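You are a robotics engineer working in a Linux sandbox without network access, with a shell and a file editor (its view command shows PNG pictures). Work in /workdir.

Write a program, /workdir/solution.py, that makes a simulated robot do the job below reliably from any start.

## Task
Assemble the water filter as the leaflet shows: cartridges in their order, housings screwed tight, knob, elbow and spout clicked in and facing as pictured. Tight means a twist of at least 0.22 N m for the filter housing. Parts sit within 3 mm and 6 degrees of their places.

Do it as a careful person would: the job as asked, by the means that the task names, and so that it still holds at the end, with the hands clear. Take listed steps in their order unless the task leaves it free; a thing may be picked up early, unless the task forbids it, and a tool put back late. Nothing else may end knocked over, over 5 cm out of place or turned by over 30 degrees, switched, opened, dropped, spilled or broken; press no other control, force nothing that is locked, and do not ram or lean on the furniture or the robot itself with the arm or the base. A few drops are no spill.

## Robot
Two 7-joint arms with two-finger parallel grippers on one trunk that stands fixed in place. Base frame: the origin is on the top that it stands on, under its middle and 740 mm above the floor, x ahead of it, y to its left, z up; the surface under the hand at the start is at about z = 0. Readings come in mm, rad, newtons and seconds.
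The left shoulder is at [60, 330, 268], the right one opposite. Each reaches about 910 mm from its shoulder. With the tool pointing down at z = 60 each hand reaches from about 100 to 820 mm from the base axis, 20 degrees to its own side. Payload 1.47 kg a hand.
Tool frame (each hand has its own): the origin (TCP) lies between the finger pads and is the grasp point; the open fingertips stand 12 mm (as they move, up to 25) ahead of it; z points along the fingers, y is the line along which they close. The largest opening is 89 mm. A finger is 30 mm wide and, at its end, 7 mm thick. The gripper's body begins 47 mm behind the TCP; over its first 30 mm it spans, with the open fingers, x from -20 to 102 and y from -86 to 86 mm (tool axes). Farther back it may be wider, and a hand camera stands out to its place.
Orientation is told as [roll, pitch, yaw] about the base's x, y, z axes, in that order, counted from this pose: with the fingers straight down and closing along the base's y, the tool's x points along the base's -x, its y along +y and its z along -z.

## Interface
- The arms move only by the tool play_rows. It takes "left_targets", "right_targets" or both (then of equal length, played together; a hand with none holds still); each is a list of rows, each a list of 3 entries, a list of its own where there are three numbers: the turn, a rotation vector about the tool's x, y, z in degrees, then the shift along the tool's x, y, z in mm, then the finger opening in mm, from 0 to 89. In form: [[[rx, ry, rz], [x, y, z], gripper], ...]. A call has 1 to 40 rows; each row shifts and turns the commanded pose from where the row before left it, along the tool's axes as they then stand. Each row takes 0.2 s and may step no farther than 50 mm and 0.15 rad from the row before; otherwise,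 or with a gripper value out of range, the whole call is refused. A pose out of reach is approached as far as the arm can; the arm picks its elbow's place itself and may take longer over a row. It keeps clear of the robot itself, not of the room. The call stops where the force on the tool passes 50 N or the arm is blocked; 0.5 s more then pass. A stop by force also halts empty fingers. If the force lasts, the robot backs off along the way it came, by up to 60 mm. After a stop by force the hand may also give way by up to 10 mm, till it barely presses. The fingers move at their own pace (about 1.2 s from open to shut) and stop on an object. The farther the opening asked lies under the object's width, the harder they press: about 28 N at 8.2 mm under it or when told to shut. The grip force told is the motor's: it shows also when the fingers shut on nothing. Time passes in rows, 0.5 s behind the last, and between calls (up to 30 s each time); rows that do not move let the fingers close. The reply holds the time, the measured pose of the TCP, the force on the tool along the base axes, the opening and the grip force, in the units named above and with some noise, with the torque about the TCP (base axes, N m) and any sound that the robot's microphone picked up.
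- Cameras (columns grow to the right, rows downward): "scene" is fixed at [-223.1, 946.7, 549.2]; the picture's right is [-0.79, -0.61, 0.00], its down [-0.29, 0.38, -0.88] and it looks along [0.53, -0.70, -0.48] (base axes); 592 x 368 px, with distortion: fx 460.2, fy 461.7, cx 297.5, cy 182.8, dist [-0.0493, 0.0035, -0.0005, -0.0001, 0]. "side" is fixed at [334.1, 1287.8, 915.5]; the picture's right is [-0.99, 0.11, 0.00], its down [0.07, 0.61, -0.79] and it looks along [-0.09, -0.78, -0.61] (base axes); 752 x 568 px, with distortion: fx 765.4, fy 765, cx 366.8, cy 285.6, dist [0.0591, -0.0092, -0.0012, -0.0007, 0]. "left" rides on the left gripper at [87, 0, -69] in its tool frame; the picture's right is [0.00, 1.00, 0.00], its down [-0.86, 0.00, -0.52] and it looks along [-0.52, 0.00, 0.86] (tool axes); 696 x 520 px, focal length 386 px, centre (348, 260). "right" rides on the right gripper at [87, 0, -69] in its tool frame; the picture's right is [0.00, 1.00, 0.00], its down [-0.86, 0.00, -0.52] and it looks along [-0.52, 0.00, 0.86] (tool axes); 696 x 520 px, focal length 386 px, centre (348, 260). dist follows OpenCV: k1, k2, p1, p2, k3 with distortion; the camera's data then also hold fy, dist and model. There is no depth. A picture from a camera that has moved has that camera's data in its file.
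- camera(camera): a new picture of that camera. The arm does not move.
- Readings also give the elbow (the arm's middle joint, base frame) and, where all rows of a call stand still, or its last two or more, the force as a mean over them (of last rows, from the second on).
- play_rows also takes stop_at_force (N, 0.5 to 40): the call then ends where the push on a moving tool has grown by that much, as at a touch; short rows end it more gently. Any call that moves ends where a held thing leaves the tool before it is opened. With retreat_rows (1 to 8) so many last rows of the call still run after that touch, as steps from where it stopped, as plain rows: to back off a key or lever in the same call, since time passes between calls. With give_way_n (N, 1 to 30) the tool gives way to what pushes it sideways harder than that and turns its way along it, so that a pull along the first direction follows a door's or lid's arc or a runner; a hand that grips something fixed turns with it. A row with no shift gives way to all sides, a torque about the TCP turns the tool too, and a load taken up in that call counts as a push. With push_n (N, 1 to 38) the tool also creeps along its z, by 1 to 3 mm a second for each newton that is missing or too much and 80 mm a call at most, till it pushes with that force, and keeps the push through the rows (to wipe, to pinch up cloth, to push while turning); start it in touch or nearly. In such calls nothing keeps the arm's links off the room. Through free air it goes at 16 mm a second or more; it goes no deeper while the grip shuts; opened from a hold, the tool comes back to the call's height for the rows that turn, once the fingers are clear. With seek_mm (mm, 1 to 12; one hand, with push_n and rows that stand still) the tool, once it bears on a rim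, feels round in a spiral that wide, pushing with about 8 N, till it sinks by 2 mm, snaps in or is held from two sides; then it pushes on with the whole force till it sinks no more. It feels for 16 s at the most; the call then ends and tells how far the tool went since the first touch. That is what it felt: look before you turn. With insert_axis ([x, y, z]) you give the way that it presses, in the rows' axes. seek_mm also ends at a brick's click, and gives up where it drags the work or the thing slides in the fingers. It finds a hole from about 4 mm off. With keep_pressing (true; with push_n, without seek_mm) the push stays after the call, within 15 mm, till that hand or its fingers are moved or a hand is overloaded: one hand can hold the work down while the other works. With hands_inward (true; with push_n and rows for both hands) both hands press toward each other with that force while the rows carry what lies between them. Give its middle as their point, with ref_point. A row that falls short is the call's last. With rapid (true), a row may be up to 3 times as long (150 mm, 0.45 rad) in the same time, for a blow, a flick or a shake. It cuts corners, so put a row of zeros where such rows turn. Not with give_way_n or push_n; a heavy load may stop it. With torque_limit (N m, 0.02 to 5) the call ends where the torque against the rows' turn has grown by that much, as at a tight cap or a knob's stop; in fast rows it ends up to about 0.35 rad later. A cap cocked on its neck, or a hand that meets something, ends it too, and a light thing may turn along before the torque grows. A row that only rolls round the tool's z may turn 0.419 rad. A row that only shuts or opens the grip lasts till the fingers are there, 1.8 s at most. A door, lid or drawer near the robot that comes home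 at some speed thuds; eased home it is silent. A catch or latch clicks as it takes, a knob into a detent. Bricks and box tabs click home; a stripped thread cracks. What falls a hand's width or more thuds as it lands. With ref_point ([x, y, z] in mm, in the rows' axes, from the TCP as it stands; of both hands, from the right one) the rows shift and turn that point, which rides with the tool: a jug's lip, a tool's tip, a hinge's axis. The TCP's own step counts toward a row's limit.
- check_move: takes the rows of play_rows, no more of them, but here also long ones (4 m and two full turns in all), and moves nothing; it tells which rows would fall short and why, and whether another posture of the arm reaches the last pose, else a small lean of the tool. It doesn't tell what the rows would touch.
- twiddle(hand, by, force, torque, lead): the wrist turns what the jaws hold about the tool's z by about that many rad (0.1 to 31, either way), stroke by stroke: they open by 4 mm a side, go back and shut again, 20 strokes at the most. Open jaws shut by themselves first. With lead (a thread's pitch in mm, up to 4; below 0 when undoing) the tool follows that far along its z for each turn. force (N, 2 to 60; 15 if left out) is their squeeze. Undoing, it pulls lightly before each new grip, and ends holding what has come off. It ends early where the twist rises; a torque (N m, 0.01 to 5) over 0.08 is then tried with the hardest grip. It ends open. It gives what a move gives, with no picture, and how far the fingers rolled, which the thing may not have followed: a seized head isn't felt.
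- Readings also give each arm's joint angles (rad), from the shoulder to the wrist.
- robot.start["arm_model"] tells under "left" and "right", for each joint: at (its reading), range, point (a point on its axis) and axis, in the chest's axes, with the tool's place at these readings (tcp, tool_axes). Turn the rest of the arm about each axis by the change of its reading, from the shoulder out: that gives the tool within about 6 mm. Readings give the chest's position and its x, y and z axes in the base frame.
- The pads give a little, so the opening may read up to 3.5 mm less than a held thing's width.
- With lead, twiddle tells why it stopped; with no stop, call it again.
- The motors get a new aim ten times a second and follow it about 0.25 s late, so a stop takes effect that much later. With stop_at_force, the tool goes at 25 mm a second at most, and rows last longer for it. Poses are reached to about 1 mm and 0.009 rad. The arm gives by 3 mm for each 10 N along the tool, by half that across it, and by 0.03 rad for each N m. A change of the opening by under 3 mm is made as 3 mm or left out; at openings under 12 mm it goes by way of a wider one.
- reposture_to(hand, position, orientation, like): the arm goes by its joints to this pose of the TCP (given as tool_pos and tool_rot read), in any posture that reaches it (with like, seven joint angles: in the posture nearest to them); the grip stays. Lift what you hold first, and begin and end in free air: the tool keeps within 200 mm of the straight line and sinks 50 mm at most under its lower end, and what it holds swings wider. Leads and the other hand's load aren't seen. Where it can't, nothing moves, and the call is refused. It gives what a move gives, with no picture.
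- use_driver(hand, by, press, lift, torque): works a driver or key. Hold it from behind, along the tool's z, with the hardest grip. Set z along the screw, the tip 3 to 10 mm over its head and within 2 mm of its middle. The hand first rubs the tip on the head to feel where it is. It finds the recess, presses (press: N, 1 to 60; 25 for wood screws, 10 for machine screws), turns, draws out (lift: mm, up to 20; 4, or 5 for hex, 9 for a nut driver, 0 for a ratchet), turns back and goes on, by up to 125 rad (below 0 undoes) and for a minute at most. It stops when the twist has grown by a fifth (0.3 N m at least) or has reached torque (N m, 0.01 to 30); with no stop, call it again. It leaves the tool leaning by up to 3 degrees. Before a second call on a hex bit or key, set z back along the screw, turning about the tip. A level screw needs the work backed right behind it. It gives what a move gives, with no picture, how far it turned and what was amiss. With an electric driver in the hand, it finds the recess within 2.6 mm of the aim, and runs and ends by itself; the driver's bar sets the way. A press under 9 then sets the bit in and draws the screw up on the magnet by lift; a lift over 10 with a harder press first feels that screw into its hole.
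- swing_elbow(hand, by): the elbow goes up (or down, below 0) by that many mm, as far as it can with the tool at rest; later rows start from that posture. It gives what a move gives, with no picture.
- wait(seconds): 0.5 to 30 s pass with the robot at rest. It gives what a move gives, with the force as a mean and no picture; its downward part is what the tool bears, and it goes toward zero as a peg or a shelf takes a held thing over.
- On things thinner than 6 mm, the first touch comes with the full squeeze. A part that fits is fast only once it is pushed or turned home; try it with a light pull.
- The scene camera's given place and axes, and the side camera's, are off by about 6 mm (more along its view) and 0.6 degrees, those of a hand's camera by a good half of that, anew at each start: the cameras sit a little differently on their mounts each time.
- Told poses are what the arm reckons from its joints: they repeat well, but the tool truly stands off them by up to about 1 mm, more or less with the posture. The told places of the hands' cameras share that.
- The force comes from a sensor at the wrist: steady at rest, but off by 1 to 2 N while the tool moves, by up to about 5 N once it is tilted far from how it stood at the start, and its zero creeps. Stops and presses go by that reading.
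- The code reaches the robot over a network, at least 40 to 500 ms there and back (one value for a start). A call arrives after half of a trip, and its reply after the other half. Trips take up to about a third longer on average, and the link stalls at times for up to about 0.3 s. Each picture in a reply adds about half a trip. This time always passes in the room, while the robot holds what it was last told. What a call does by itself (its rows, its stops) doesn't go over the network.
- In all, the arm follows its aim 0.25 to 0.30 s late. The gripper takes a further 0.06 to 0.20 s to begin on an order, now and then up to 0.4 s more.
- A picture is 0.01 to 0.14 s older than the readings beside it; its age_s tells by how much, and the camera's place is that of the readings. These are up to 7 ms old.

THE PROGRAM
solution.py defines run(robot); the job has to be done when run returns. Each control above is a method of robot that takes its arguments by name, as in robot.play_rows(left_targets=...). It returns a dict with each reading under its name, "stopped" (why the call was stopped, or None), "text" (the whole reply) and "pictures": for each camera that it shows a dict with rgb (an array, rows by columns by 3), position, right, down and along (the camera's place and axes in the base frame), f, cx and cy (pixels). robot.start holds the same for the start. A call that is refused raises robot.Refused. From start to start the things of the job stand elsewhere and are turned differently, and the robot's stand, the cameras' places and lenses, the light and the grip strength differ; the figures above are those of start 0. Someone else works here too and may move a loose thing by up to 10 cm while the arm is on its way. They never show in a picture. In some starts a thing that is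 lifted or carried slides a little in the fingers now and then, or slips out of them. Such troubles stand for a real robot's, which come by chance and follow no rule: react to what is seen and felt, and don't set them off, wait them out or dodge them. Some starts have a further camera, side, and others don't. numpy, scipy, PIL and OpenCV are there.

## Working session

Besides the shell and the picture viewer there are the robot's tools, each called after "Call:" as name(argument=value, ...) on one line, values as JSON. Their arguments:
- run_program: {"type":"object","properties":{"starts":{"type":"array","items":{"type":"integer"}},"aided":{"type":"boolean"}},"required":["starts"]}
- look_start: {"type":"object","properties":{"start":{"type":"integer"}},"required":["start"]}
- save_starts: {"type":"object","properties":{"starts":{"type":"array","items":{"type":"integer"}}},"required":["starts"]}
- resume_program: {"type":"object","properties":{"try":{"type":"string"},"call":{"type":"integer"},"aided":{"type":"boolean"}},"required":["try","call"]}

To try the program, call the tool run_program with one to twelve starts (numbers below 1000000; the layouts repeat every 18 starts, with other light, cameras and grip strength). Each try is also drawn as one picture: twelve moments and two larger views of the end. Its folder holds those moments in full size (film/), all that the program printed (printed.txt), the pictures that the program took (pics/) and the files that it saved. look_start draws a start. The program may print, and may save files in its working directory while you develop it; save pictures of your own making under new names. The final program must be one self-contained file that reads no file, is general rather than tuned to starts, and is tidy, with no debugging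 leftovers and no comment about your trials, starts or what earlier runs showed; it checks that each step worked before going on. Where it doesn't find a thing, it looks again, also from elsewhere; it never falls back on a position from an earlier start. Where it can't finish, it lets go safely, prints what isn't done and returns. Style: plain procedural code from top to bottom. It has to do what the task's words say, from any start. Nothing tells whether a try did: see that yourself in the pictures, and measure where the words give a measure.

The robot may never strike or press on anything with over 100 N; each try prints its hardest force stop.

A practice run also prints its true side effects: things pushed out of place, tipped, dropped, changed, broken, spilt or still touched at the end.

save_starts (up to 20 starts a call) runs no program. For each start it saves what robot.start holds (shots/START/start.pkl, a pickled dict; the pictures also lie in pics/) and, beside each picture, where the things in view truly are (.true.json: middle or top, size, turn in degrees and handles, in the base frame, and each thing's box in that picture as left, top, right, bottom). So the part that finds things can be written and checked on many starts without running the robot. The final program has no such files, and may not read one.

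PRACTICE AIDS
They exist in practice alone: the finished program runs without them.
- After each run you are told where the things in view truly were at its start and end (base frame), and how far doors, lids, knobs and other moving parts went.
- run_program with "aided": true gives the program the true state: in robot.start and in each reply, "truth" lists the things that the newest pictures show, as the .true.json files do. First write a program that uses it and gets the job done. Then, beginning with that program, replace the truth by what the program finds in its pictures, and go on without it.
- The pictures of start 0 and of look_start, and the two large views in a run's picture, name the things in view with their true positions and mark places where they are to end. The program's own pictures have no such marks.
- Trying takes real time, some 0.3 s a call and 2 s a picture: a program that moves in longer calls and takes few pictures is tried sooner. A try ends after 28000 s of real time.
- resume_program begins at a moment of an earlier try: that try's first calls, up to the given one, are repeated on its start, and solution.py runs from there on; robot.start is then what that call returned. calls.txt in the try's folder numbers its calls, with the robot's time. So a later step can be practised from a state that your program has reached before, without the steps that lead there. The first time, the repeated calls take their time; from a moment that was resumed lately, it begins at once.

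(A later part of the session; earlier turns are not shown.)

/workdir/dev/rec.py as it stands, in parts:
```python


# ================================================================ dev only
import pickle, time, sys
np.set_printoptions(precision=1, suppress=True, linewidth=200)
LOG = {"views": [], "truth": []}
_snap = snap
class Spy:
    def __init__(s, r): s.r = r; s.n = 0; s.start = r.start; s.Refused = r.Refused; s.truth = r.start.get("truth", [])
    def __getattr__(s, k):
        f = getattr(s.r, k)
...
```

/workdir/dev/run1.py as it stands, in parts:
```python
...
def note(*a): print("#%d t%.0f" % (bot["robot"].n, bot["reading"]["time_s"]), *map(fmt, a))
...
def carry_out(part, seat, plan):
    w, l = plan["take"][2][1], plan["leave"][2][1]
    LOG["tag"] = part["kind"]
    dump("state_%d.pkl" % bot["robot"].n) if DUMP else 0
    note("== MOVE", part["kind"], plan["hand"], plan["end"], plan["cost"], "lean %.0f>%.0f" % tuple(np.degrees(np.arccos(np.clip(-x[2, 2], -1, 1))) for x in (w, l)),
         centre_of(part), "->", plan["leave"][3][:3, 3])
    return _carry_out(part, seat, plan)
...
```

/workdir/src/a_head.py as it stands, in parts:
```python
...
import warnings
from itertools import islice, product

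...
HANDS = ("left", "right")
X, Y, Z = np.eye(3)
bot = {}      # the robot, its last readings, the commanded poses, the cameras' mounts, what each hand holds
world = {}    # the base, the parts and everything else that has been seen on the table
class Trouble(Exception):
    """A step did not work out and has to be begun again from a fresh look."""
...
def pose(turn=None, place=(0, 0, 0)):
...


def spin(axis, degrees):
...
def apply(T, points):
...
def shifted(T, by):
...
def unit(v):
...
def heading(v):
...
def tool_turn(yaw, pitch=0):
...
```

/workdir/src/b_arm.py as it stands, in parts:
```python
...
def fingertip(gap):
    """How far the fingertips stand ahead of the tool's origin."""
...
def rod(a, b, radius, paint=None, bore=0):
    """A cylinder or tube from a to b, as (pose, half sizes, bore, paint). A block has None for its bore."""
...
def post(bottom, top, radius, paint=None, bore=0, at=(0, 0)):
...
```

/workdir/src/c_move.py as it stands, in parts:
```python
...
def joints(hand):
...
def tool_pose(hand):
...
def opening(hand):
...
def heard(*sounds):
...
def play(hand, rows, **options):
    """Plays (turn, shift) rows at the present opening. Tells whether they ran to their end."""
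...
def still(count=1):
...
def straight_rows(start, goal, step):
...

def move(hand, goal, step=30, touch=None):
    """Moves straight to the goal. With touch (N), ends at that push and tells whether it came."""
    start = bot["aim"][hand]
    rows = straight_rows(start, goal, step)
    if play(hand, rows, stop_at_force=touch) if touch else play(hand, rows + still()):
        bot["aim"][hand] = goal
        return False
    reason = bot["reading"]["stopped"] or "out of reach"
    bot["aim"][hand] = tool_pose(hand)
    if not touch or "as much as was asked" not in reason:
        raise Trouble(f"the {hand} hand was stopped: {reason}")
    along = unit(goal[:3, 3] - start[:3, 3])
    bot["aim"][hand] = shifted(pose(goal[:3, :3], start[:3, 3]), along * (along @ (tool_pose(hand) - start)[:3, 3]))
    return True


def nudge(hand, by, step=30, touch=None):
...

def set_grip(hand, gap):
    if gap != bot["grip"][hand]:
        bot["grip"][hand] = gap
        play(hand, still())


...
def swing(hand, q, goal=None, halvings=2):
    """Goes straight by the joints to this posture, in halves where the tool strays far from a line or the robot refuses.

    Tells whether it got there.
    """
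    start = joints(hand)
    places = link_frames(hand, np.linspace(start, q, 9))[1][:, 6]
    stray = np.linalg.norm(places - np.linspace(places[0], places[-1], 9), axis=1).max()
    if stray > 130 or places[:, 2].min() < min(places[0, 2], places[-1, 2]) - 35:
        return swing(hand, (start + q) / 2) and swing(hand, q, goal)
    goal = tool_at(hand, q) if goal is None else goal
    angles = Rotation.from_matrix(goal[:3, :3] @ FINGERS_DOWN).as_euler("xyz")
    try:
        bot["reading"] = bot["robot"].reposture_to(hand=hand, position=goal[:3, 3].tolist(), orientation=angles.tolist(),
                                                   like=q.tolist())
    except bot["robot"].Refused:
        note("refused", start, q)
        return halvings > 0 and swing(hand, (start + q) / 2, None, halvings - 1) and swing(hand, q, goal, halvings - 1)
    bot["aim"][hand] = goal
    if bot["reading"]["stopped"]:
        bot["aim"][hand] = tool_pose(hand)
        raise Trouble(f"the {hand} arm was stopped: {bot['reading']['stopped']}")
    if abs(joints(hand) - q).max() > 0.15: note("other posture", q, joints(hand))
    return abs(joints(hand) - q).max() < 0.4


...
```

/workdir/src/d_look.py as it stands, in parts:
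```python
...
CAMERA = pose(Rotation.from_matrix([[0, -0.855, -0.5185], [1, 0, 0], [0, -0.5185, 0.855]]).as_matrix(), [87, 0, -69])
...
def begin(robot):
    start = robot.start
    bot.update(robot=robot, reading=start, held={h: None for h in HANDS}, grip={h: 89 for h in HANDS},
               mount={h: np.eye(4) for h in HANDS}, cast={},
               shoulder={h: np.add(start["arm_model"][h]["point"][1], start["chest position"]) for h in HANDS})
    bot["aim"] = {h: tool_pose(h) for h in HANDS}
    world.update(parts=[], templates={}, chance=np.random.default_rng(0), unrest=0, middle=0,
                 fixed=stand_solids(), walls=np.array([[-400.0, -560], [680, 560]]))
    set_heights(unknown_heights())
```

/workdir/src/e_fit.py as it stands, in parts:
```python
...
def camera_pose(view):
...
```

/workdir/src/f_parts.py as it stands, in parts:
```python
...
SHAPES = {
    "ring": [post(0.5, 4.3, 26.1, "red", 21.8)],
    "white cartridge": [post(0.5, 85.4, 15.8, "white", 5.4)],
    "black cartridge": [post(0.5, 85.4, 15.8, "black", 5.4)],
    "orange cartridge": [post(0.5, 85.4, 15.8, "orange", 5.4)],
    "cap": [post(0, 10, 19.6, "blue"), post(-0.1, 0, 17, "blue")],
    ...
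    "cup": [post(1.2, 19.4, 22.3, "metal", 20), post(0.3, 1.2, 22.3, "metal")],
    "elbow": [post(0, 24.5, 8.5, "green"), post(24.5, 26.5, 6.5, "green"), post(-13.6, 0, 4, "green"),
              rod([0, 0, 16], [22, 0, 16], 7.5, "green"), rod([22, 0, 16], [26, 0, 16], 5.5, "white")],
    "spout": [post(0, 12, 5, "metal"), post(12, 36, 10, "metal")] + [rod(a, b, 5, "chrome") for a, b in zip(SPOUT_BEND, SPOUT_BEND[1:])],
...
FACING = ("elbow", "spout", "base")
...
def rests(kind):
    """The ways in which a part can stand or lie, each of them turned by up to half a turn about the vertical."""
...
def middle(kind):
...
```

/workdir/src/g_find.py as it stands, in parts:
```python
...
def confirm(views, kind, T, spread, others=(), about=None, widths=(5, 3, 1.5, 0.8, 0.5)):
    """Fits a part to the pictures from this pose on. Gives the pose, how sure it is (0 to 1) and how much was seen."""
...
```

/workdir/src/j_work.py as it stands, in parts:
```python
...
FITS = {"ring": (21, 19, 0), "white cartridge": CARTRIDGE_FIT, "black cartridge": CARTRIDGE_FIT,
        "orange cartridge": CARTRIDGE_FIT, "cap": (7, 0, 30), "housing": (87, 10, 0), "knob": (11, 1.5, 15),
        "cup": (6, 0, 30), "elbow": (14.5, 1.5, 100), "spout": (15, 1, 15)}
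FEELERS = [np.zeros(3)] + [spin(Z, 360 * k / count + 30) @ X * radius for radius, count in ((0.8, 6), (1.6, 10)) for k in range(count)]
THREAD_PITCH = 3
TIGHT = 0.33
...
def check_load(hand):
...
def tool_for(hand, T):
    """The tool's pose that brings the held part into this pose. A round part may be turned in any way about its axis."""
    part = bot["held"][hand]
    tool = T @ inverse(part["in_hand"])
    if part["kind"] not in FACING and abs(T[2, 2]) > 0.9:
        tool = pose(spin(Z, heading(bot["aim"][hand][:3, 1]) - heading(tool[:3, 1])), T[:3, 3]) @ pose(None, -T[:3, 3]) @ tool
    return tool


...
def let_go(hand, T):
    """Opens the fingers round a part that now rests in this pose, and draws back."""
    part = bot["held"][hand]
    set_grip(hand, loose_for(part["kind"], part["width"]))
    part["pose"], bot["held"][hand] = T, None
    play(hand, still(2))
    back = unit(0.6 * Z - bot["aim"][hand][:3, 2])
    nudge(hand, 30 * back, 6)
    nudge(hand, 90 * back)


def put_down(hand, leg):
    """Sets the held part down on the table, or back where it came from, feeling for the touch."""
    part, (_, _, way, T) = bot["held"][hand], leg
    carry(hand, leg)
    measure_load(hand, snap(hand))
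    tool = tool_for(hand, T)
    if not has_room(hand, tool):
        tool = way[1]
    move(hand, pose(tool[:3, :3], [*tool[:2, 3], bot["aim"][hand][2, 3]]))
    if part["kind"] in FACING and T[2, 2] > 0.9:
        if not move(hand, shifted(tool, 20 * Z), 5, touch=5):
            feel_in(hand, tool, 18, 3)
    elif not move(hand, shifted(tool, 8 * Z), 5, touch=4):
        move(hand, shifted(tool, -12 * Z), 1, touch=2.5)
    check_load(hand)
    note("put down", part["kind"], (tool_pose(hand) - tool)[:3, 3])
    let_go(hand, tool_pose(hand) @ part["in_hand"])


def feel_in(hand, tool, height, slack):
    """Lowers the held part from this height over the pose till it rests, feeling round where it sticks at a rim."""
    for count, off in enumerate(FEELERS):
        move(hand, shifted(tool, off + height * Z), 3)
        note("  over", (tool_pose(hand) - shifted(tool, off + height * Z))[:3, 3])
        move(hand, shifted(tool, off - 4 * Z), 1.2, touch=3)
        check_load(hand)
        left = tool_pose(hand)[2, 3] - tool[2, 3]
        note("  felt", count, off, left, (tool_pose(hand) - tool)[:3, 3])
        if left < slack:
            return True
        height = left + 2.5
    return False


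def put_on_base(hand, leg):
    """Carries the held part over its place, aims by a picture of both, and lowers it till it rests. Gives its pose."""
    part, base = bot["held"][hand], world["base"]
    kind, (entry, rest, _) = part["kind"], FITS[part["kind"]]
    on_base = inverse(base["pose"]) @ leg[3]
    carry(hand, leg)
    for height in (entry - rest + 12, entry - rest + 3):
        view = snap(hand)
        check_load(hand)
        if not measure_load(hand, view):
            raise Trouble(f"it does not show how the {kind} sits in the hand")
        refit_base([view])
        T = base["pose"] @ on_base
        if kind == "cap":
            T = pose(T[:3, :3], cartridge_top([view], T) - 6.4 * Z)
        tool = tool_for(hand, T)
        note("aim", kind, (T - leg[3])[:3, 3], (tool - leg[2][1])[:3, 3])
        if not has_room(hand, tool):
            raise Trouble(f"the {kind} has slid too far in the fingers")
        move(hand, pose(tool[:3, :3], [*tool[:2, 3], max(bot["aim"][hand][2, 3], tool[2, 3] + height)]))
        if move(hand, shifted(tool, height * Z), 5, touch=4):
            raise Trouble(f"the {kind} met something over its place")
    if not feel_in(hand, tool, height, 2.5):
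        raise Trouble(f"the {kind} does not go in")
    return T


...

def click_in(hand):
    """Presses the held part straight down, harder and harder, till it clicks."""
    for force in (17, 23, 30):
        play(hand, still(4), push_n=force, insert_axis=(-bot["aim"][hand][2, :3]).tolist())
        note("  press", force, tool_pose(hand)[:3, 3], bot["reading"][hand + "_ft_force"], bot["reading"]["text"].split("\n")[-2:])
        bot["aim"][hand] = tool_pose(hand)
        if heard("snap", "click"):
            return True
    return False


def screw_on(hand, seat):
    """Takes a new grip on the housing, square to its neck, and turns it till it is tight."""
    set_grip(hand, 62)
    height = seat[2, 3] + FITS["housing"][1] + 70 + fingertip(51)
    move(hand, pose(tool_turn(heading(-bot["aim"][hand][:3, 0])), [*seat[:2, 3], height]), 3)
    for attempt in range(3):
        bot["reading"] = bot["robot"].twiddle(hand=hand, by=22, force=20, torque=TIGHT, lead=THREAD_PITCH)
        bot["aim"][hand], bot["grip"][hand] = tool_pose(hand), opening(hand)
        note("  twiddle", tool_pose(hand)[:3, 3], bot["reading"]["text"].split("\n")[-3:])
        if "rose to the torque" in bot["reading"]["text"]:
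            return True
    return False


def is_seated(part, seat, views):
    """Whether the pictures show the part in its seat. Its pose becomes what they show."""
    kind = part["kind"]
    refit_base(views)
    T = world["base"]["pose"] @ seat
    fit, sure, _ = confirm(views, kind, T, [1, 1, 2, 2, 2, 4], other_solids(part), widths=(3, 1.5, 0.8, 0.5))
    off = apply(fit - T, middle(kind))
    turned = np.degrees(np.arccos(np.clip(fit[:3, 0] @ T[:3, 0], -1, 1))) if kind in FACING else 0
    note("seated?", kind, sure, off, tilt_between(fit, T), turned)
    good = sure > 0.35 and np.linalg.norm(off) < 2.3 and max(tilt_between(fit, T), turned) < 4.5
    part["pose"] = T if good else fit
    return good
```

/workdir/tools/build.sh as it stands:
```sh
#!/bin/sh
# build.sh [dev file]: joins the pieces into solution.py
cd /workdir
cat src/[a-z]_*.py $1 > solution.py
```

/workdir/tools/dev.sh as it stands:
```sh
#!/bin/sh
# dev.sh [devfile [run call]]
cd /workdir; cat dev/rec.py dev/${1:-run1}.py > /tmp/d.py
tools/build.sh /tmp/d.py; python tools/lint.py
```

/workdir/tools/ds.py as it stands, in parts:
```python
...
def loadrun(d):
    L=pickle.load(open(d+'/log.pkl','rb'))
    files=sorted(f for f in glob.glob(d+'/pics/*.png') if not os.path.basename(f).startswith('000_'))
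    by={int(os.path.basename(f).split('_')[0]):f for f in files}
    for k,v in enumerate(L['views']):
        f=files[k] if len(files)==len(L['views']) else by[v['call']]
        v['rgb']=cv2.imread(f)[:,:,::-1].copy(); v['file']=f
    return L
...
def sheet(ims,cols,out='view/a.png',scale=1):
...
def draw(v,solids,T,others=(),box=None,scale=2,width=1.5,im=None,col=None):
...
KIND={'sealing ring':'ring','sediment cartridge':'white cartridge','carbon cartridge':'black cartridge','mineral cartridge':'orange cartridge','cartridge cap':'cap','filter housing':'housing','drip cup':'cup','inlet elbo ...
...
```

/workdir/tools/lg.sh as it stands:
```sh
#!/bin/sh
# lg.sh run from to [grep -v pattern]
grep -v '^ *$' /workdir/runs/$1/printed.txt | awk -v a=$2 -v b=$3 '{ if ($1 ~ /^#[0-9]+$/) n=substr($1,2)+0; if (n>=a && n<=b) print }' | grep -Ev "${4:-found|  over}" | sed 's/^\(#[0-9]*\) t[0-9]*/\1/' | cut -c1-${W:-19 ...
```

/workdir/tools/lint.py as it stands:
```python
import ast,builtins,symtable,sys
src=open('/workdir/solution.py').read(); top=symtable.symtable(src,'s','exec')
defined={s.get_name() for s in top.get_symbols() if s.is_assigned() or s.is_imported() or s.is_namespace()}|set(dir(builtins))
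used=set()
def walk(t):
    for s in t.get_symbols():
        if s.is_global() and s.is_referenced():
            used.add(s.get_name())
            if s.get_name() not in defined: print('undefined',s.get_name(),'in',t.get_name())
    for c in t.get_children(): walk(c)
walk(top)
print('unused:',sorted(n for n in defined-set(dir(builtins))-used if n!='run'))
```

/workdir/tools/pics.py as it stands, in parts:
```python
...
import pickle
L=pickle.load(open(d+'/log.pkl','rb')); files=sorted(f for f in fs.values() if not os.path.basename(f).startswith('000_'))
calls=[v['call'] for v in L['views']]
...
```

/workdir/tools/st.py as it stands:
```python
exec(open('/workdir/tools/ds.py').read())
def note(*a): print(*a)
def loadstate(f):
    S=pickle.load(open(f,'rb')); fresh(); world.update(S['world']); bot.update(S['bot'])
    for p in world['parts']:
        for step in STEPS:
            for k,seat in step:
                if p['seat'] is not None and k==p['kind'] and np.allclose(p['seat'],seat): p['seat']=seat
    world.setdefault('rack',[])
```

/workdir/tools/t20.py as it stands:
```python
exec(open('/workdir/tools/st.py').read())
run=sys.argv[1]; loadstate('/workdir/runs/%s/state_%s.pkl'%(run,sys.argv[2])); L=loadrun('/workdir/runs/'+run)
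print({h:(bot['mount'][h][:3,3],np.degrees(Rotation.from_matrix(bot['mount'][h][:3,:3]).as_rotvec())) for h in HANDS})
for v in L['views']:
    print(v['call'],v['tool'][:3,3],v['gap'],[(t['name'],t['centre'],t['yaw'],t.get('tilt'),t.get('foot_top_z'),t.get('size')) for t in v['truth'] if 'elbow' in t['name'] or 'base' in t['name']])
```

```bash
cd /workdir && python - <<'E'
def sub(f,a,b):
    s=open(f).read(); assert s.count(a)==1,(f,a,s.count(a)); open(f,'w').write(s.replace(a,b))
sub('tools/ds.py',"""    files=sorted(f for f in glob.glob(d+'/pics/*.png') if not os.path.basename(f).startswith('000_'))
""","""    files=sorted(glob.glob(d+'/pics/*.png'),key=lambda f:int(os.path.basename(f).split('_')[0]))[-len(L['views']):]
""")
sub('tools/pics.py',"files=sorted(f for f in fs.values() if not os.path.basename(f).startswith('000_'))","files=[fs[k] for k in sorted(fs)][-len(L['views']):]")
E
python tools/t20.py 023_start15 551 | cut -c1-330
```

```text
{'left': (array([-1.33, -2.15, -4.24]), array([-0.22,  0.25, -0.02])), 'right': (array([-0.07, -0.77, -7.95]), array([-0.04,  0.21,  0.09]))}
529 [536.1  10.4 147.8] 47.2 [('filter base', [285.0, 334.0, 29.0], -92.0, 0, [0.0, 58.0], [345.0, 122.0, 58.0]), ('inlet elbow', [548.0, -25.0, 8.0], -161.0, 90, [-1.0, 17.0], [34.0, 17.0, 40.0])]
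540 [254.7 509.1 204.5] 34.6 [('filter base', [285.0, 334.0, 29.0], -92.0, 0, [0.0, 58.0], [345.0, 122.0, 58.0]), ('inlet elbow', [254.0, 489.0, 185.0], 0.0, 0, [165.0, 205.0], [34.0, 17.0, 40.0])]
543 [254.4 507.2  99.2] 34.6 [('filter base', [285.0, 334.0, 29.0], -92.0, 0, [0.0, 58.0], [345.0, 122.0, 58.0]), ('inlet elbow', [253.0, 487.0, 79.0], -2.0, 1, [59.0, 100.0], [34.0, 17.0, 40.0])]
554 [252.  487.4 201.4] 47.2 [('filter base', [285.0, 334.0, 29.0], -92.0, 0, [0.0, 58.0], [345.0, 122.0, 58.0]), ('inlet elbow', [253.0, 487.0, 55.0], -2.0, 0, [35.0, 75.0], [34.0, 17.0, 40.0])]
562 [261.6 495.8 211.8] 34.6 [('filter base', [285.0, 334.0, 29.0], -92.0, 0, [0.0, 58.0], [345.0, 122.0, 58.0]), ('inlet elbow', [261.0, 496.0, 186.0], -93.0, 0, [166.0, 206.0], [34.0, 17.0, 40.0])]
565 [264.  496.4 108.3] 34.6 [('filter base', [285.0, 334.0, 29.0], -92.0, 0, [0.0, 58.0], [345.0, 122.0, 58.0]), ('inlet elbow', [264.0, 497.0, 83.0], -93.0, 1, [62.0, 103.0], [34.0, 17.0, 40.0])]
604 [252.2 487.7 201.1] 34.6 [('filter base', [285.0, 334.0, 29.0], -92.0, 0, [0.0, 58.0], [345.0, 122.0, 58.0]), ('inlet elbow', [252.0, 487.0, 175.0], -3.0, 0, [155.0, 195.0], [34.0, 17.0, 40.0])]
647 [254.  488.6 212.3] 47.2 [('filter base', [285.0, 334.0, 29.0], -92.0, 0, [0.0, 58.0], [345.0, 122.0, 58.0]), ('inlet elbow', [254.0, 491.0, 55.0], -26.0, 0, [35.0, 75.0], [34.0, 17.0, 40.0])]
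655 [251.9 492.7 212.6] 47.9 [('filter base', [285.0, 334.0, 29.0], -92.0, 0, [0.0, 58.0], [345.0, 122.0, 58.0]), ('inlet elbow', [253.0, 490.0, 55.0], -19.0, 0, [35.0, 75.0], [34.0, 17.0, 40.0])]
663 [252.  492.9 212.6] 47.5 [('filter base', [285.0, 334.0, 29.0], -92.0, 0, [0.0, 58.0], [345.0, 122.0, 58.0]), ('inlet elbow', [253.0, 490.0, 55.0], -14.0, 0, [35.0, 75.0], [34.0, 17.0, 40.0])]
```

```bash
cd /workdir && cat > tools/t20.py <<'E'
exec(open('/workdir/tools/st.py').read())
run='023_start15'; loadstate('/workdir/runs/%s/state_551.pkl'%run); L=loadrun('/workdir/runs/'+run)
V={v['call']:v for v in L['views']}
ims=[]
for c,yaw,mid in ((562,88,[261.4,495.9,186]),(565,87.5,[263.8,496.6,82.5]),(543,178,[253.4,487.2,79.3])):
    v=V[c]; R=spin(Z,yaw); T=pose(R,np.array(mid)-R@middle('elbow'))
    ims.append(draw(v,SHAPES['elbow'],T,box=560,scale=5))
    T2,s,_=confirm([v],'elbow',T,[3,3,3,2,2,2],widths=(3,2,1,.6,.4)); print(c,s,(T2-T)[:3,3],np.degrees(Rotation.from_matrix(T2[:3,:3]@T[:3,:3].T).as_rotvec()))
    ims.append(draw(v,SHAPES['elbow'],T2,box=560,scale=5))
sheet(ims[::2]+ims[1::2],3)
E
python tools/t20.py
```

```text
562 0.6349356101702911 [-1.5   0.1  -0.89] [-0.25  0.37  0.02]
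565 0.6410222752900058 [-1.25 -0.03 -0.4 ] [-0.11 -0.11 -0.14]
543 0.655382014258625 [-0.52 -0.06 -0.16] [ 0.51 -0.34  0.71]
```

View /workdir/view/a.png

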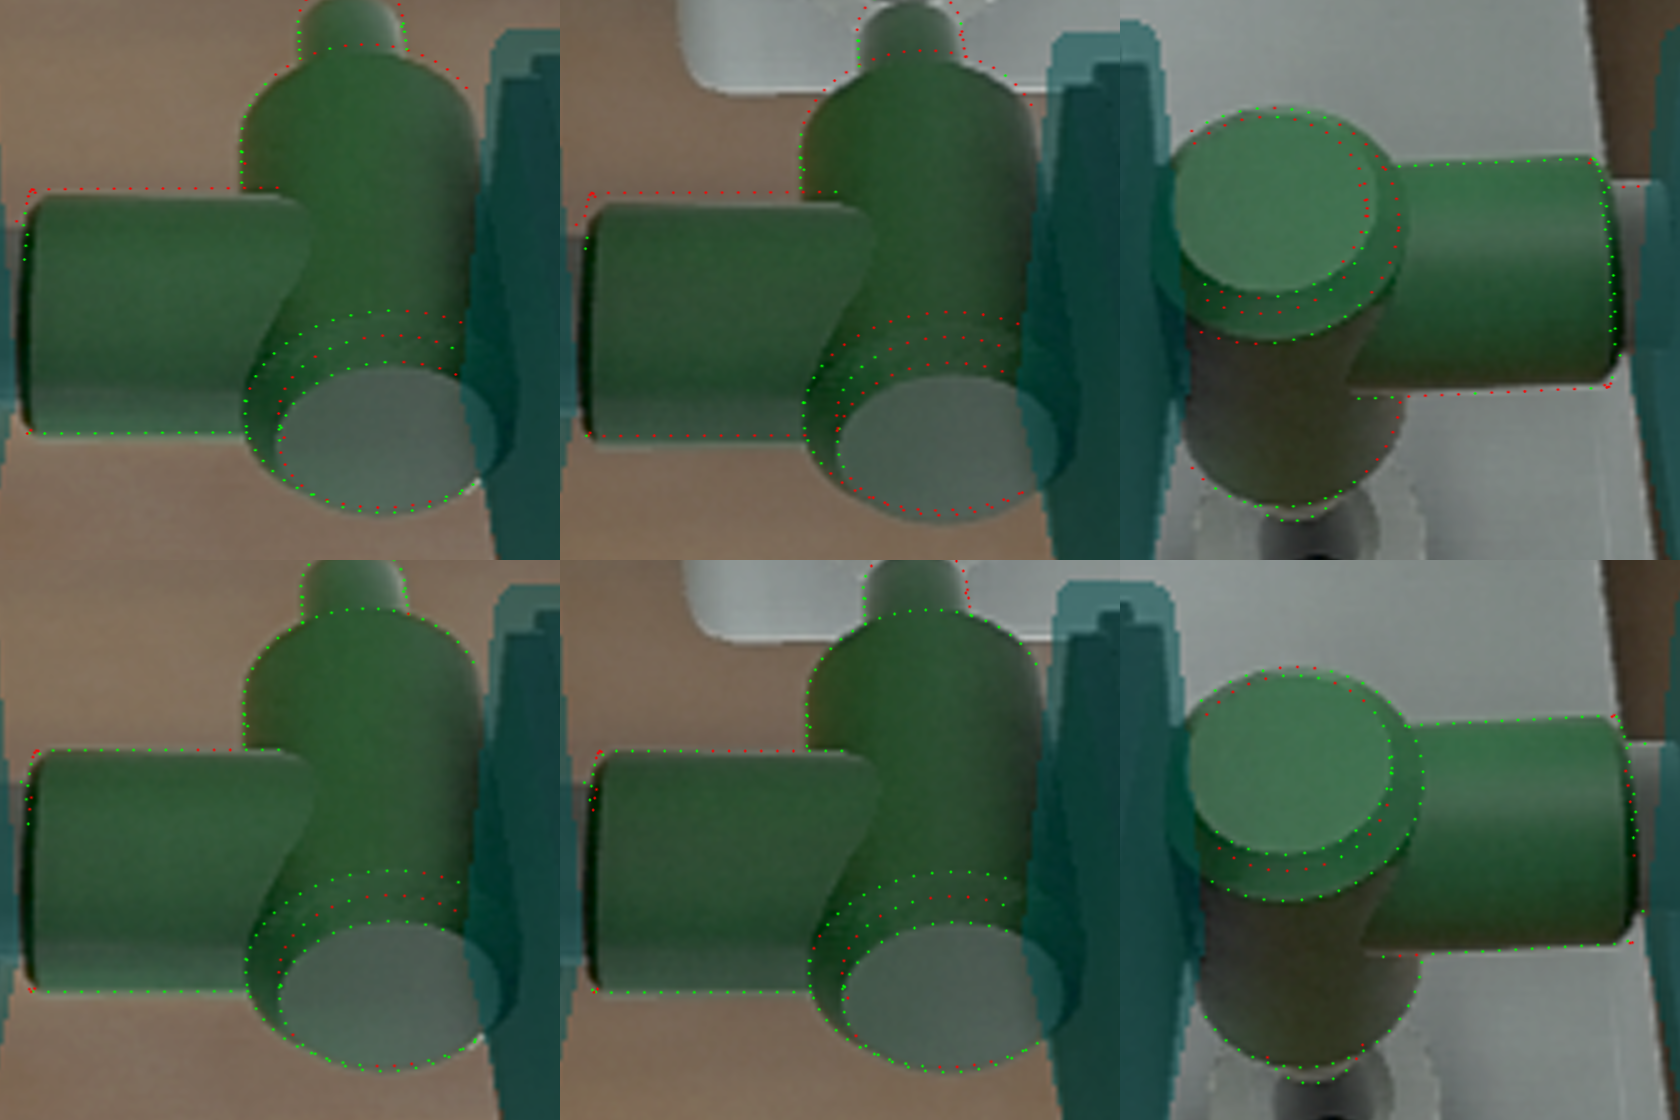

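```bash
cd /workdir && cat > tools/t21.py <<'E'
exec(open('/workdir/tools/st.py').read())
KIND['tap knob']='knob'
import collections
for run in sys.argv[1:]:
    st=sorted(glob.glob('/workdir/runs/%s/state_*.pkl'%run))
    loadstate(st[0]); L=loadrun('/workdir/runs/'+run); res=collections.defaultdict(list)
    for v in L['views']:
        if v['tag']=='survey' or v['gap']>56: continue
        for t in v['truth']:
            k=KIND.get(t['name']); c=np.array(t['centre'],float)
            if k!=v['tag'] or t['tilt']>4 or np.linalg.norm(c-v['tool'][:3,3])>70 or k=='ring': continue
            Ts=[]
            for yaw in ((t['yaw'],t['yaw']+180) if k=='elbow' else (t['yaw']-90,) if k=='spout' else (0,)):
                R=spin(Z,yaw); T=pose(R,c-R@middle(k)); Ts.append((T,*confirm([v],k,T,[4,4,4,2,2,2],widths=(3,2,1,.6,.4))))
            T,F,s,_=max(Ts,key=lambda x:x[2])
            if s<0.5: continue
            d=apply(F-T,middle(k)); ray=unit(c-camera_pose(v)[:3,3]); side=camera_pose(v)[:3,0]
            res[v['hand'],k.split()[-1]].append([d@ray,d@side,d@np.cross(ray,side),s])
    print(run,{h:bot['mount'][h][:3,3] for h in HANDS})
    for key in sorted(res): a=np.array(res[key]); print('  ',key,len(a),a.mean(0),a.std(0)[:3])
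E
python tools/t21.py 021_start0 021_start15 021_start9 020_start15 020_start9
```

```text
021_start0 {'left': array([-0.24, -1.33, -1.33]), 'right': array([-5.5 , -0.69, -7.87])}
   ('left', 'cap') 6 [0.47 0.45 0.14 0.85] [0.67 0.37 0.22]
   ('left', 'cartridge') 6 [-0.6   0.39 -0.09  0.81] [0.44 0.19 0.27]
   ('left', 'housing') 6 [ 0.47 -0.33 -0.28  0.62] [0.62 0.28 0.34]
   ('right', 'cup') 2 [0.15 0.35 0.53 0.85] [0.42 0.03 0.2 ]
   ('right', 'housing') 3 [ 0.87 -0.12  0.33  0.58] [0.43 0.22 0.83]
021_start15 {'left': array([-1.33, -2.15, -4.24]), 'right': array([-0.07, -0.77, -7.95])}
   ('left', 'cap') 6 [ 0.98 -0.13 -0.04  0.99] [0.38 0.49 0.3 ]
   ('left', 'cartridge') 6 [-0.4  -0.48  0.02  0.82] [0.24 0.24 0.19]
   ('left', 'cup') 2 [-1.07  0.29  0.29  0.82] [0.88 0.11 0.03]
   ('left', 'elbow') 14 [ 1.18 -0.08  0.2   0.68] [0.77 0.35 0.53]
   ('left', 'housing') 9 [ 0.64 -0.2  -0.39  0.65] [0.27 0.24 0.49]
021_start9 {'left': array([ 0.42, -1.1 ,  0.44]), 'right': array([1.99, 1.46, 6.41])}
   ('left', 'cap') 6 [0.36 0.81 0.2  0.84] [0.62 0.32 0.54]
   ('left', 'cartridge') 6 [-0.38  0.85  0.    0.83] [0.39 0.29 0.44]
   ('left', 'cup') 2 [-1.14 -0.01 -0.18  0.81] [0.09 0.21 0.23]
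   ('left', 'elbow') 4 [ 0.71 -0.8  -0.42  0.75] [0.27 0.21 0.25]
   ('left', 'housing') 8 [ 0.76  0.22 -0.2   0.64] [0.37 0.56 0.35]
   ('right', 'elbow') 8 [ 1.48 -0.7   0.33  0.64] [0.5  0.35 0.44]
020_start15 {'left': array([-1.15, -2.12, -4.23]), 'right': array([ 0.12, -0.52, -7.96])}
   ('left', 'cap') 6 [ 0.74 -0.37 -0.01  0.89] [0.42 0.28 0.38]
   ('left', 'cartridge') 6 [-0.25 -0.13  0.03  0.84] [0.7  0.27 0.23]
   ('left', 'housing') 3 [ 0.41  0.22 -1.03  0.62] [0.49 0.14 0.03]
020_start9 {'left': array([ 0.36, -1.07,  0.49]), 'right': array([2.08, 1.43, 6.36])}
   ('left', 'cap') 6 [0.29 0.95 0.33 0.82] [0.55 0.32 0.66]
   ('left', 'cartridge') 6 [-0.69  1.1  -0.32  0.86] [0.37 0.13 0.29]
   ('left', 'housing') 7 [ 0.42 -0.07 -0.57  0.62] [0.86 0.44 0.35]
```

```bash
cd /workdir && W=200 tools/lg.sh 023_start15 562 640 'found' | awk '/over/{o=$3" "$4" "$5} /felt/{print $1, "over",o, $3,$4,$5,$6,$7,"at",$8,$9,$10}' | head -24; sed -n '566,572p' runs/023_start15/calls.txt | cut -c1-250
```

```text
#569 over [0.4 0.6 1.1] 0 [0.0 0.0 0.0] 11.01 at [0.6 -0.1 11.0]
#571 over [1.1 1.0 0.1] 1 [0.7 0.4 0.0] 11.41 at [2.0 1.5 11.4]
#573 over [0.9 0.5 -0.6] 2 [0.0 0.8 0.0] 11.21 at [1.2 1.5 11.2]
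#575 over [0.5 0.8 0.1] 3 [-0.7 0.4 0.0] 10.01 at [-0.2 0.8 10.0]
#577 over [0.8 -0.0 0.2] 4 [-0.7 -0.4 0.0] 10.21 at [-0.0 -0.4 10.2]
#579 over [1.3 0.4 0.2] 5 [-0.0 -0.8 0.0] 11.21 at [1.3 0.1 11.2]
#581 over [1.0 0.5 -0.3] 6 [0.7 -0.4 0.0] 11.31 at [1.7 0.1 11.3]
#583 over [1.1 0.4 -0.5] 7 [1.4 0.8 0.0] 11.21 at [2.6 1.3 11.2]
#585 over [0.9 0.8 -0.1] 8 [0.7 1.5 0.0] 11.21 at [1.8 2.4 11.2]
#587 over [1.0 0.6 -0.4] 9 [-0.3 1.6 0.0] 11.31 at [0.8 2.3 11.3]
#589 over [1.3 0.0 -0.2] 10 [-1.2 1.1 0.0] 10.21 at [0.2 0.9 10.2]
#591 over [1.6 0.7 0.3] 11 [-1.6 0.2 0.0] 10.11 at [-0.2 0.9 10.1]
#593 over [1.6 0.6 -0.2] 12 [-1.4 -0.8 0.0] 10.11 at [-0.1 -0.3 10.1]
#595 over [1.3 0.2 0.0] 13 [-0.7 -1.5 0.0] 10.91 at [0.5 -1.3 10.9]
#597 over [1.6 0.7 -0.4] 14 [0.3 -1.6 0.0] 11.21 at [1.7 -1.2 11.2]
#599 over [1.6 0.3 -0.4] 15 [1.2 -1.1 0.0] 11.11 at [3.2 -0.6 11.1]
#601 over [1.3 0.7 -0.2] 16 [1.6 -0.2 0.0] 11.31 at [2.9 0.5 11.3]
#608 over [-0.4 0.6 0.7] 0 [0.0 0.0 0.0] 10.70 at [-0.0 0.9 10.7]
#610 over [-0.0 1.4 -0.3] 1 [0.7 0.4 0.0] 11.20 at [0.7 2.0 11.2]
#612 over [-0.3 1.1 -0.2] 2 [0.0 0.8 0.0] 11.10 at [0.3 2.3 11.1]
#614 over [-0.2 1.3 0.1] 3 [-0.7 0.4 0.0] 11.40 at [-0.6 1.6 11.4]
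#616 over [0.1 1.3 -0.5] 4 [-0.7 -0.4 0.0] 10.40 at [-0.5 0.7 10.4]
#618 over [-0.3 1.6 0.1] 5 [-0.0 -0.8 0.0] 9.80 at [0.1 0.3 9.8]
#620 over [-0.0 1.9 -0.3] 6 [0.7 -0.4 0.0] 10.70 at [0.6 1.2 10.7]
566 1302.6 s play_rows
567 1303.7 s play_rows
568 1304.8 s play_rows
569 1306.9 s play_rows
570 1308.0 s play_rows
571 1309.6 s play_rows
572 1310.7 s play_rows
```

```bash
cd /workdir && python - <<'E'
import re,glob,numpy as np
np.set_printoptions(precision=2,suppress=True)
A=[];B=[]
for f in glob.glob('runs/02[013]*/printed.txt'):
    s=open(f).read()
    for m in re.finditer(r'over \[(.*?)\]\n.*?felt (\d+) \[(.*?)\] (\S+) \[(.*?)\]',s):
        o=np.array(m[1].split(),float); off=np.array(m[3].split(),float); at=np.array(m[5].split(),float)
        (A if m[2]=='0' else B).append([*o[:2],*(at-off)[:2]])
for D in (A,B):
    D=np.array(D); print(len(D),'rms over',np.sqrt((D[:,:2]**2).mean(0)),'rms at',np.sqrt((D[:,2:]**2).mean(0)),'rms diff',np.sqrt(((D[:,2:]-D[:,:2])**2).mean(0)), 'median diff',np.median(abs(D[:,2:]-D[:,:2]),0))
E
```

```text
91 rms over [0.39 0.46] rms at [0.59 0.59] rms diff [0.54 0.45] median diff [0.3 0.2]
171 rms over [0.66 0.71] rms at [0.82 0.79] rms diff [0.51 0.34] median diff [0.3 0.2]
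```

```bash
cd /workdir && python - <<'E'
def sub(f,a,b,n=1):
    f='src/'+f+'.py'; s=open(f).read(); assert s.count(a)==n,(f,a,s.count(a)); open(f,'w').write(s.replace(a,b))
def between(f,a,b,new):
    f='src/'+f+'.py'; s=open(f).read(); i=s.index(a); j=s.index(b,i) if b else len(s); open(f,'w').write(s[:i]+new+s[j:])
sub('a_head','its last readings, the commanded poses, the','its last readings, the')
sub('a_head','import islice, product','import chain, islice, product')
between('c_move','def move(','def set_grip','''def move(hand, goal, step=30, touch=None):
    """Moves straight to the goal. With touch (N), ends at that push and tells whether it came."""
    rows = straight_rows(tool_pose(hand), goal, step)
    if play(hand, rows, stop_at_force=touch) if touch else play(hand, rows + still()):
        return False
    reason = bot["reading"]["stopped"] or "out of reach"
    if not touch or "as much as was asked" not in reason:
        raise Trouble(f"the {hand} hand was stopped: {reason}")
    return True


def nudge(hand, by, step=30, touch=None):
    return move(hand, shifted(tool_pose(hand), by), step, touch)


''')
sub('c_move','''    bot["aim"][hand] = goal
    if bot["reading"]["stopped"]:
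        bot["aim"][hand] = tool_pose(hand)
''','''    if bot["reading"]["stopped"]:
''')
sub('c_move','''        note("refused", start, q)
''','')
sub('c_move','''    if abs(joints(hand) - q).max() > 0.15: note("other posture", q, joints(hand))
''','')
sub('d_look','''    bot["aim"] = {h: tool_pose(h) for h in HANDS}
''','')
sub('f_parts','''    "elbow": [post(0, 24.5, 8.5, "green"), post(24.5, 26.5, 6.5, "green"), post(-13.6, 0, 4, "green"),
              rod([0, 0, 16], [22, 0, 16], 7.5, "green"), rod([22, 0, 16], [26, 0, 16], 5.5, "white")],''',
'''    "elbow": [post(0.2, 24.4, 8.4, "green"), post(24.4, 26.4, 6.45, "green"), post(-13.2, 0.2, 3.8, "green"),
              rod([0, 0, 16], [21.8, 0, 16], 7.4, "green"), rod([21.8, 0, 16], [26, 0, 16], 5.45, "white")],''')
sub('j_work','"elbow": (14.5, 1.5, 100)','"elbow": (14.5, 1.5, 15)')
between('j_work','FEELERS = ','THREAD_PITCH','''# Where to feel for a hole, along the camera's view and across it. A picture tells less along the view.
FEELERS = sorted(([0.95 * (i + j % 2 / 2), 0.8 * j, 0] for i, j in product(range(-5, 6), repeat=2)),
                 key=lambda off: np.hypot(off[0], 1.4 * off[1]))
''')
sub('j_work','heading(bot["aim"][hand][:3, 1])','heading(tool_pose(hand)[:3, 1])')
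sub('j_work','unit(0.6 * Z - bot["aim"][hand][:3, 2])','unit(0.6 * Z - tool_pose(hand)[:3, 2])')
sub('j_work','''[*tool[:2, 3], bot["aim"][hand][2, 3]]))
    if part["kind"] in FACING and T[2, 2] > 0.9:
        if not move(hand, shifted(tool, 20 * Z), 5, touch=5):
            feel_in(hand, tool, 18, 3)
''','''[*tool[:2, 3], tool_pose(hand)[2, 3]]))
    if part["kind"] in FACING and T[2, 2] > 0.9:
        if move(hand, shifted(tool, 20 * Z), 5, touch=5) or not feel_in(hand, tool, 18, 3):
            raise Trouble(f"the {part['kind']} does not go back")
''')
between('j_work','def feel_in(','def put_on_base','''def hover(hand, tool):
    """Moves to a pose nearby, and again while the held part misses its place."""
    for attempt in range(3):
        move(hand, tool, 3)
        if np.linalg.norm(((tool_pose(hand) - tool) @ bot["held"][hand]["in_hand"])[:2, 3]) < 0.3:
            break


def feel_in(hand, tool, height, slack):
    """Lowers the held part from this height over the pose till it rests. At a rim it feels round, and on where it sinks."""
    view = spin(Z, heading(tool[:3, :3] @ CAMERA[:3, 2]))
    centre, deepest, number = np.zeros(3), np.inf, 0
    for attempt in range(32):
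        off = centre + view @ FEELERS[number]
        hover(hand, shifted(tool, off + height * Z))
        note("  over", (tool_pose(hand) - shifted(tool, off + height * Z))[:3, 3])
        move(hand, shifted(tool, off - 4 * Z), 1.2, touch=3)
        check_load(hand)
        left = tool_pose(hand)[2, 3] - tool[2, 3]
        note("  felt", attempt, off, left, (tool_pose(hand) - tool)[:3, 3])
        if left < slack:
            return True
        if left < deepest - 0.6:
            centre, deepest, number = (tool_pose(hand) - tool)[:3, 3] * [1, 1, 0], left, 0
        height, number = left + 3, number + 1
    return False


''')
sub('j_work','max(bot["aim"][hand][2, 3], tool[2, 3] + height)','max(tool_pose(hand)[2, 3], tool[2, 3] + height)')
between('j_work','def click_in(','def is_seated','''def click_in(hand):
    """Presses the held part straight down, harder and harder, till it clicks."""
    for force in (17, 23, 30):
        play(hand, still(4), push_n=force, insert_axis=(-tool_pose(hand)[2, :3]).tolist())
        note("  press", force, tool_pose(hand)[:3, 3], bot["reading"][hand + "_ft_force"], heard("snap", "click"))
        if heard("snap", "click"):
            return True
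    return False


def screw_on(hand, seat):
    """Takes a new grip on the housing, square to its neck, and turns it till it is tight."""
    set_grip(hand, 62)
    height = seat[2, 3] + FITS["housing"][1] + 70 + fingertip(51)
    move(hand, pose(tool_turn(heading(-tool_pose(hand)[:3, 0])), [*seat[:2, 3], height]), 3)
    for attempt in range(3):
        bot["reading"] = bot["robot"].twiddle(hand=hand, by=22, force=20, torque=TIGHT, lead=THREAD_PITCH)
        bot["grip"][hand] = opening(hand)
        note("  twiddle", tool_pose(hand)[:3, 3], bot["reading"]["text"].split("\\n")[-1])
        if "rose to the torque" in bot["reading"]["text"]:
            return True
    return False


''')
sub('k_main','''            bot["aim"][hand] = tool_pose(hand)
''','')
E
grep -n '"aim"' src/*; sed -i 's/^    dump("state_%d.pkl"/    bot["aim"] = {h: tool_pose(h) for h in HANDS}; dump("state_%d.pkl"/' dev/run1.py; tools/dev.sh; python tools/t21.py 021_start15 021_start9 | grep elbow; grep -h twiddle runs/021*/printed.txt | cut -c1-330 | head -8
```

```text
src/j_work.py:196:        note("aim", kind, (T - leg[3])[:3, 3], (tool - leg[2][1])[:3, 3])
unused: ['chain', 'time']
   ('left', 'elbow') 14 [-0.27 -0.2   0.21  0.67] [0.78 0.35 0.52]
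   ('left', 'elbow') 4 [-0.76 -0.64 -0.42  0.73] [0.27 0.21 0.25]
   ('right', 'elbow') 8 [ 1.11 -0.67  0.48  0.65] [0.68 0.35 0.48]
#361 t716   twiddle [264.3 295.5 131.3] ['chest axes: [[1.0, 0.0, 0.0], [0.0, 1.0, 0.0], [0.0, 0.0, 1.0]]', 'fingers rolled: 17.104', 'strokes: 6']
#362 t742   twiddle [263.8 295.4 129.4] ['fingers rolled: 1.833', 'strokes: 3', 'stopped: the twist at the wrist rose to the torque asked for']
#410 t913   twiddle [264.7 212.9 131.5] ['chest axes: [[1.0, 0.0, 0.0], [0.0, 1.0, 0.0], [0.0, 0.0, 1.0]]', 'fingers rolled: 17.104', 'strokes: 6']
#411 t938   twiddle [264.1 213.5 130.3] ['fingers rolled: 1.85', 'strokes: 3', 'stopped: the twist at the wrist rose to the torque asked for']
#465 t1120   twiddle [264.4 131.4 130.9] ['chest axes: [[1.0, 0.0, 0.0], [0.0, 1.0, 0.0], [0.0, 0.0, 1.0]]', 'fingers rolled: 16.057', 'strokes: 6']
#466 t1146   twiddle [264.7 131.5 128.7] ['fingers rolled: 2.443', 'strokes: 3', 'stopped: the twist at the wrist rose to the torque asked for']
#345 t659   twiddle [309.6 434.3 131.8] ['chest axes: [[1.0, 0.0, 0.0], [0.0, 1.0, 0.0], [0.0, 0.0, 1.0]]', 'fingers rolled: 19.373', 'strokes: 7']
#346 t693   twiddle [310.4 434.4 130.7] ['fingers rolled: 3.194', 'strokes: 4', 'stopped: the twist at the wrist rose to the torque asked for']
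```

Call:
resume_program(try="021_start15", call=524, aided=true)

```text
start 15: the program ran to its end; ended at 1367 s after 82 calls; force stops 0; side effects: none; picture: runs/024_start15/film.png
truly, at the start (base frame, mm): filter base middle [287.0, 335.0, 29.0], turned -92.0 degrees; sealing ring middle [262.0, 654.0, 13.0], turned 85.0 degrees; sediment cartridge middle [140.0, 626.0, 43.0], turned 71.0 degrees; cartridge cap middle [116.0, 510.0, 6.0], turned -78.0 degrees; sealing ring middle [345.0, 646.0, 13.0], turned 85.0 degrees; carbon cartridge middle [444.0, 562.0, 43.0], turned -29.0 degrees; cartridge cap middle [321.0, 734.0, 6.0], turned 135.0 degrees; sealing ring middle [427.0, 639.0, 13.0], turned 85.0 degrees; mineral cartridge middle [143.0, 407.0, 43.0], turned -22.0 degrees; cartridge cap middle [454.0, 189.0, 6.0], turned -119.0 degrees; drip cup middle [402.0, 419.0, 10.0], turned 67.0 degrees; filter housing middle [446.0, 303.0, 26.0], turned 104.0 degrees; filter housing middle [46.0, 144.0, 26.0], turned -180.0 degrees; filter housing middle [548.0, 50.0, 26.0], turned 166.0 degrees; filter spout middle [394.0, 86.0, 88.0], turned -79.0 degrees; inlet elbow middle [548.0, -25.0, 8.0], turned -161.0 degrees
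truly, at the end (base frame, mm): filter base middle [285.0, 334.0, 29.0], turned -92.0 degrees; sealing ring middle [302.0, 271.0, 34.0], turned 27.0 degrees; sediment cartridge middle [310.0, 433.0, 75.0], turned 22.0 degrees; sealing ring middle [305.0, 352.0, 34.0], turned 100.0 degrees; carbon cartridge middle [306.0, 351.0, 75.0], turned -62.0 degrees; sealing ring middle [310.0, 434.0, 34.0], turned 57.0 degrees; mineral cartridge middle [302.0, 269.0, 75.0], turned 5.0 degrees; drip cup middle [251.0, 197.0, 42.0], turned -97.0 degrees; filter housing middle [306.0, 351.0, 86.0], turned -160.0 degrees; filter housing middle [309.0, 433.0, 86.0], turned -97.0 degrees; filter housing middle [302.0, 269.0, 86.0], turned -16.0 degrees; filter spout middle [285.0, 197.0, 112.0], turned -93.0 degrees; inlet elbow middle [262.0, 496.0, 54.0], turned -94.0 degrees; tap knob middle [244.0, 313.0, 49.0], turned 78.0 degrees
```

```bash
cd /workdir; W=200 tools/lg.sh 024_start15 0 2000 'found|  over' | head -80
```

```text
resuming /workdir/runs/023_start15/state_525.pkl 0
#526 == MOVE elbow left socket 11.00 lean 15>75 [548.6 -24.9 8.4] -> [262.4 487.5 49.6]
#530 look_again elbow 0.80 [-0.5 -0.0 0.1] 0.12
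#534 grip elbow 34.60 [0.5 0.1 -0.2]
#541 in hand elbow 0.51 0.63 [0.4 0.5 -0.8] [1.3 0.6 -0.3]
#541 aim elbow [-1.3 0.3 0.0] [-0.5 -0.7 -0.4]
#544 in hand elbow 0.67 0.67 [0.4 -0.2 0.0] [0.2 -0.1 -0.3]
#544 aim elbow [-1.2 -0.0 0.0] [-0.5 -0.9 -0.8]
#548   felt 0 [0.0 0.0 0.0] 0.49 [0.1 0.3 0.5]
#552 == MOVE elbow left seat 4.69 lean 0>0 [252.4 487.9 56.2] -> [261.2 487.5 49.6]
#555 look_again elbow 0.83 [0.5 -0.1 -0.1] 0.08
#559 grip elbow 16.90 [0.1 -0.5 0.1]
#563 in hand elbow 0.70 0.79 [-0.4 0.1 0.3] [0.8 -0.5 0.1]
#563 aim elbow [0.1 -0.3 -0.0] [0.5 -0.8 0.3]
#566 in hand elbow 0.73 0.73 [0.0 0.1 -0.0] [0.1 0.2 -0.1]
#566 aim elbow [0.1 -0.1 -0.1] [0.6 -0.6 0.3]
#572   felt 0 [0.0 0.0 0.0] -0.26 [0.5 0.1 -0.3]
#573   press 17 [262.3 491.1 79.6] [-7.5, -4.5, 17.3] True
#579 seated? elbow 0.79 [0.2 0.2 0.1] 0.60 0.58
#579 == MOVE spout left seat 1.02 lean 0>0 [394.2 86.3 87.5] -> [314.5 194.6 35.0]
#582 look_again spout 0.84 [-1.0 0.4 -0.0] 0.15
#586 grip spout 10.10 [0.2 0.0 0.5]
#590 in hand spout 0.87 0.87 [0.1 0.1 0.0] [-0.2 0.2 0.1]
#590 aim spout [0.3 0.4 -0.0] [0.4 0.4 0.5]
#593 in hand spout 0.67 0.67 [0.1 -0.2 0.0] [0.2 -0.0 -0.2]
#593 aim spout [0.3 0.4 -0.1] [0.4 0.2 0.5]
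#599   felt 0 [0.0 0.0 0.0] 0.17 [-0.4 0.4 0.2]
#600   press 17 [306.4 195.2 181.6] [-8.0, 6.0, 17.3] True
#606 seated? spout 0.78 [-0.4 0.1 -0.0] 0.60 0.61
The water filter is assembled.
#607 END
```

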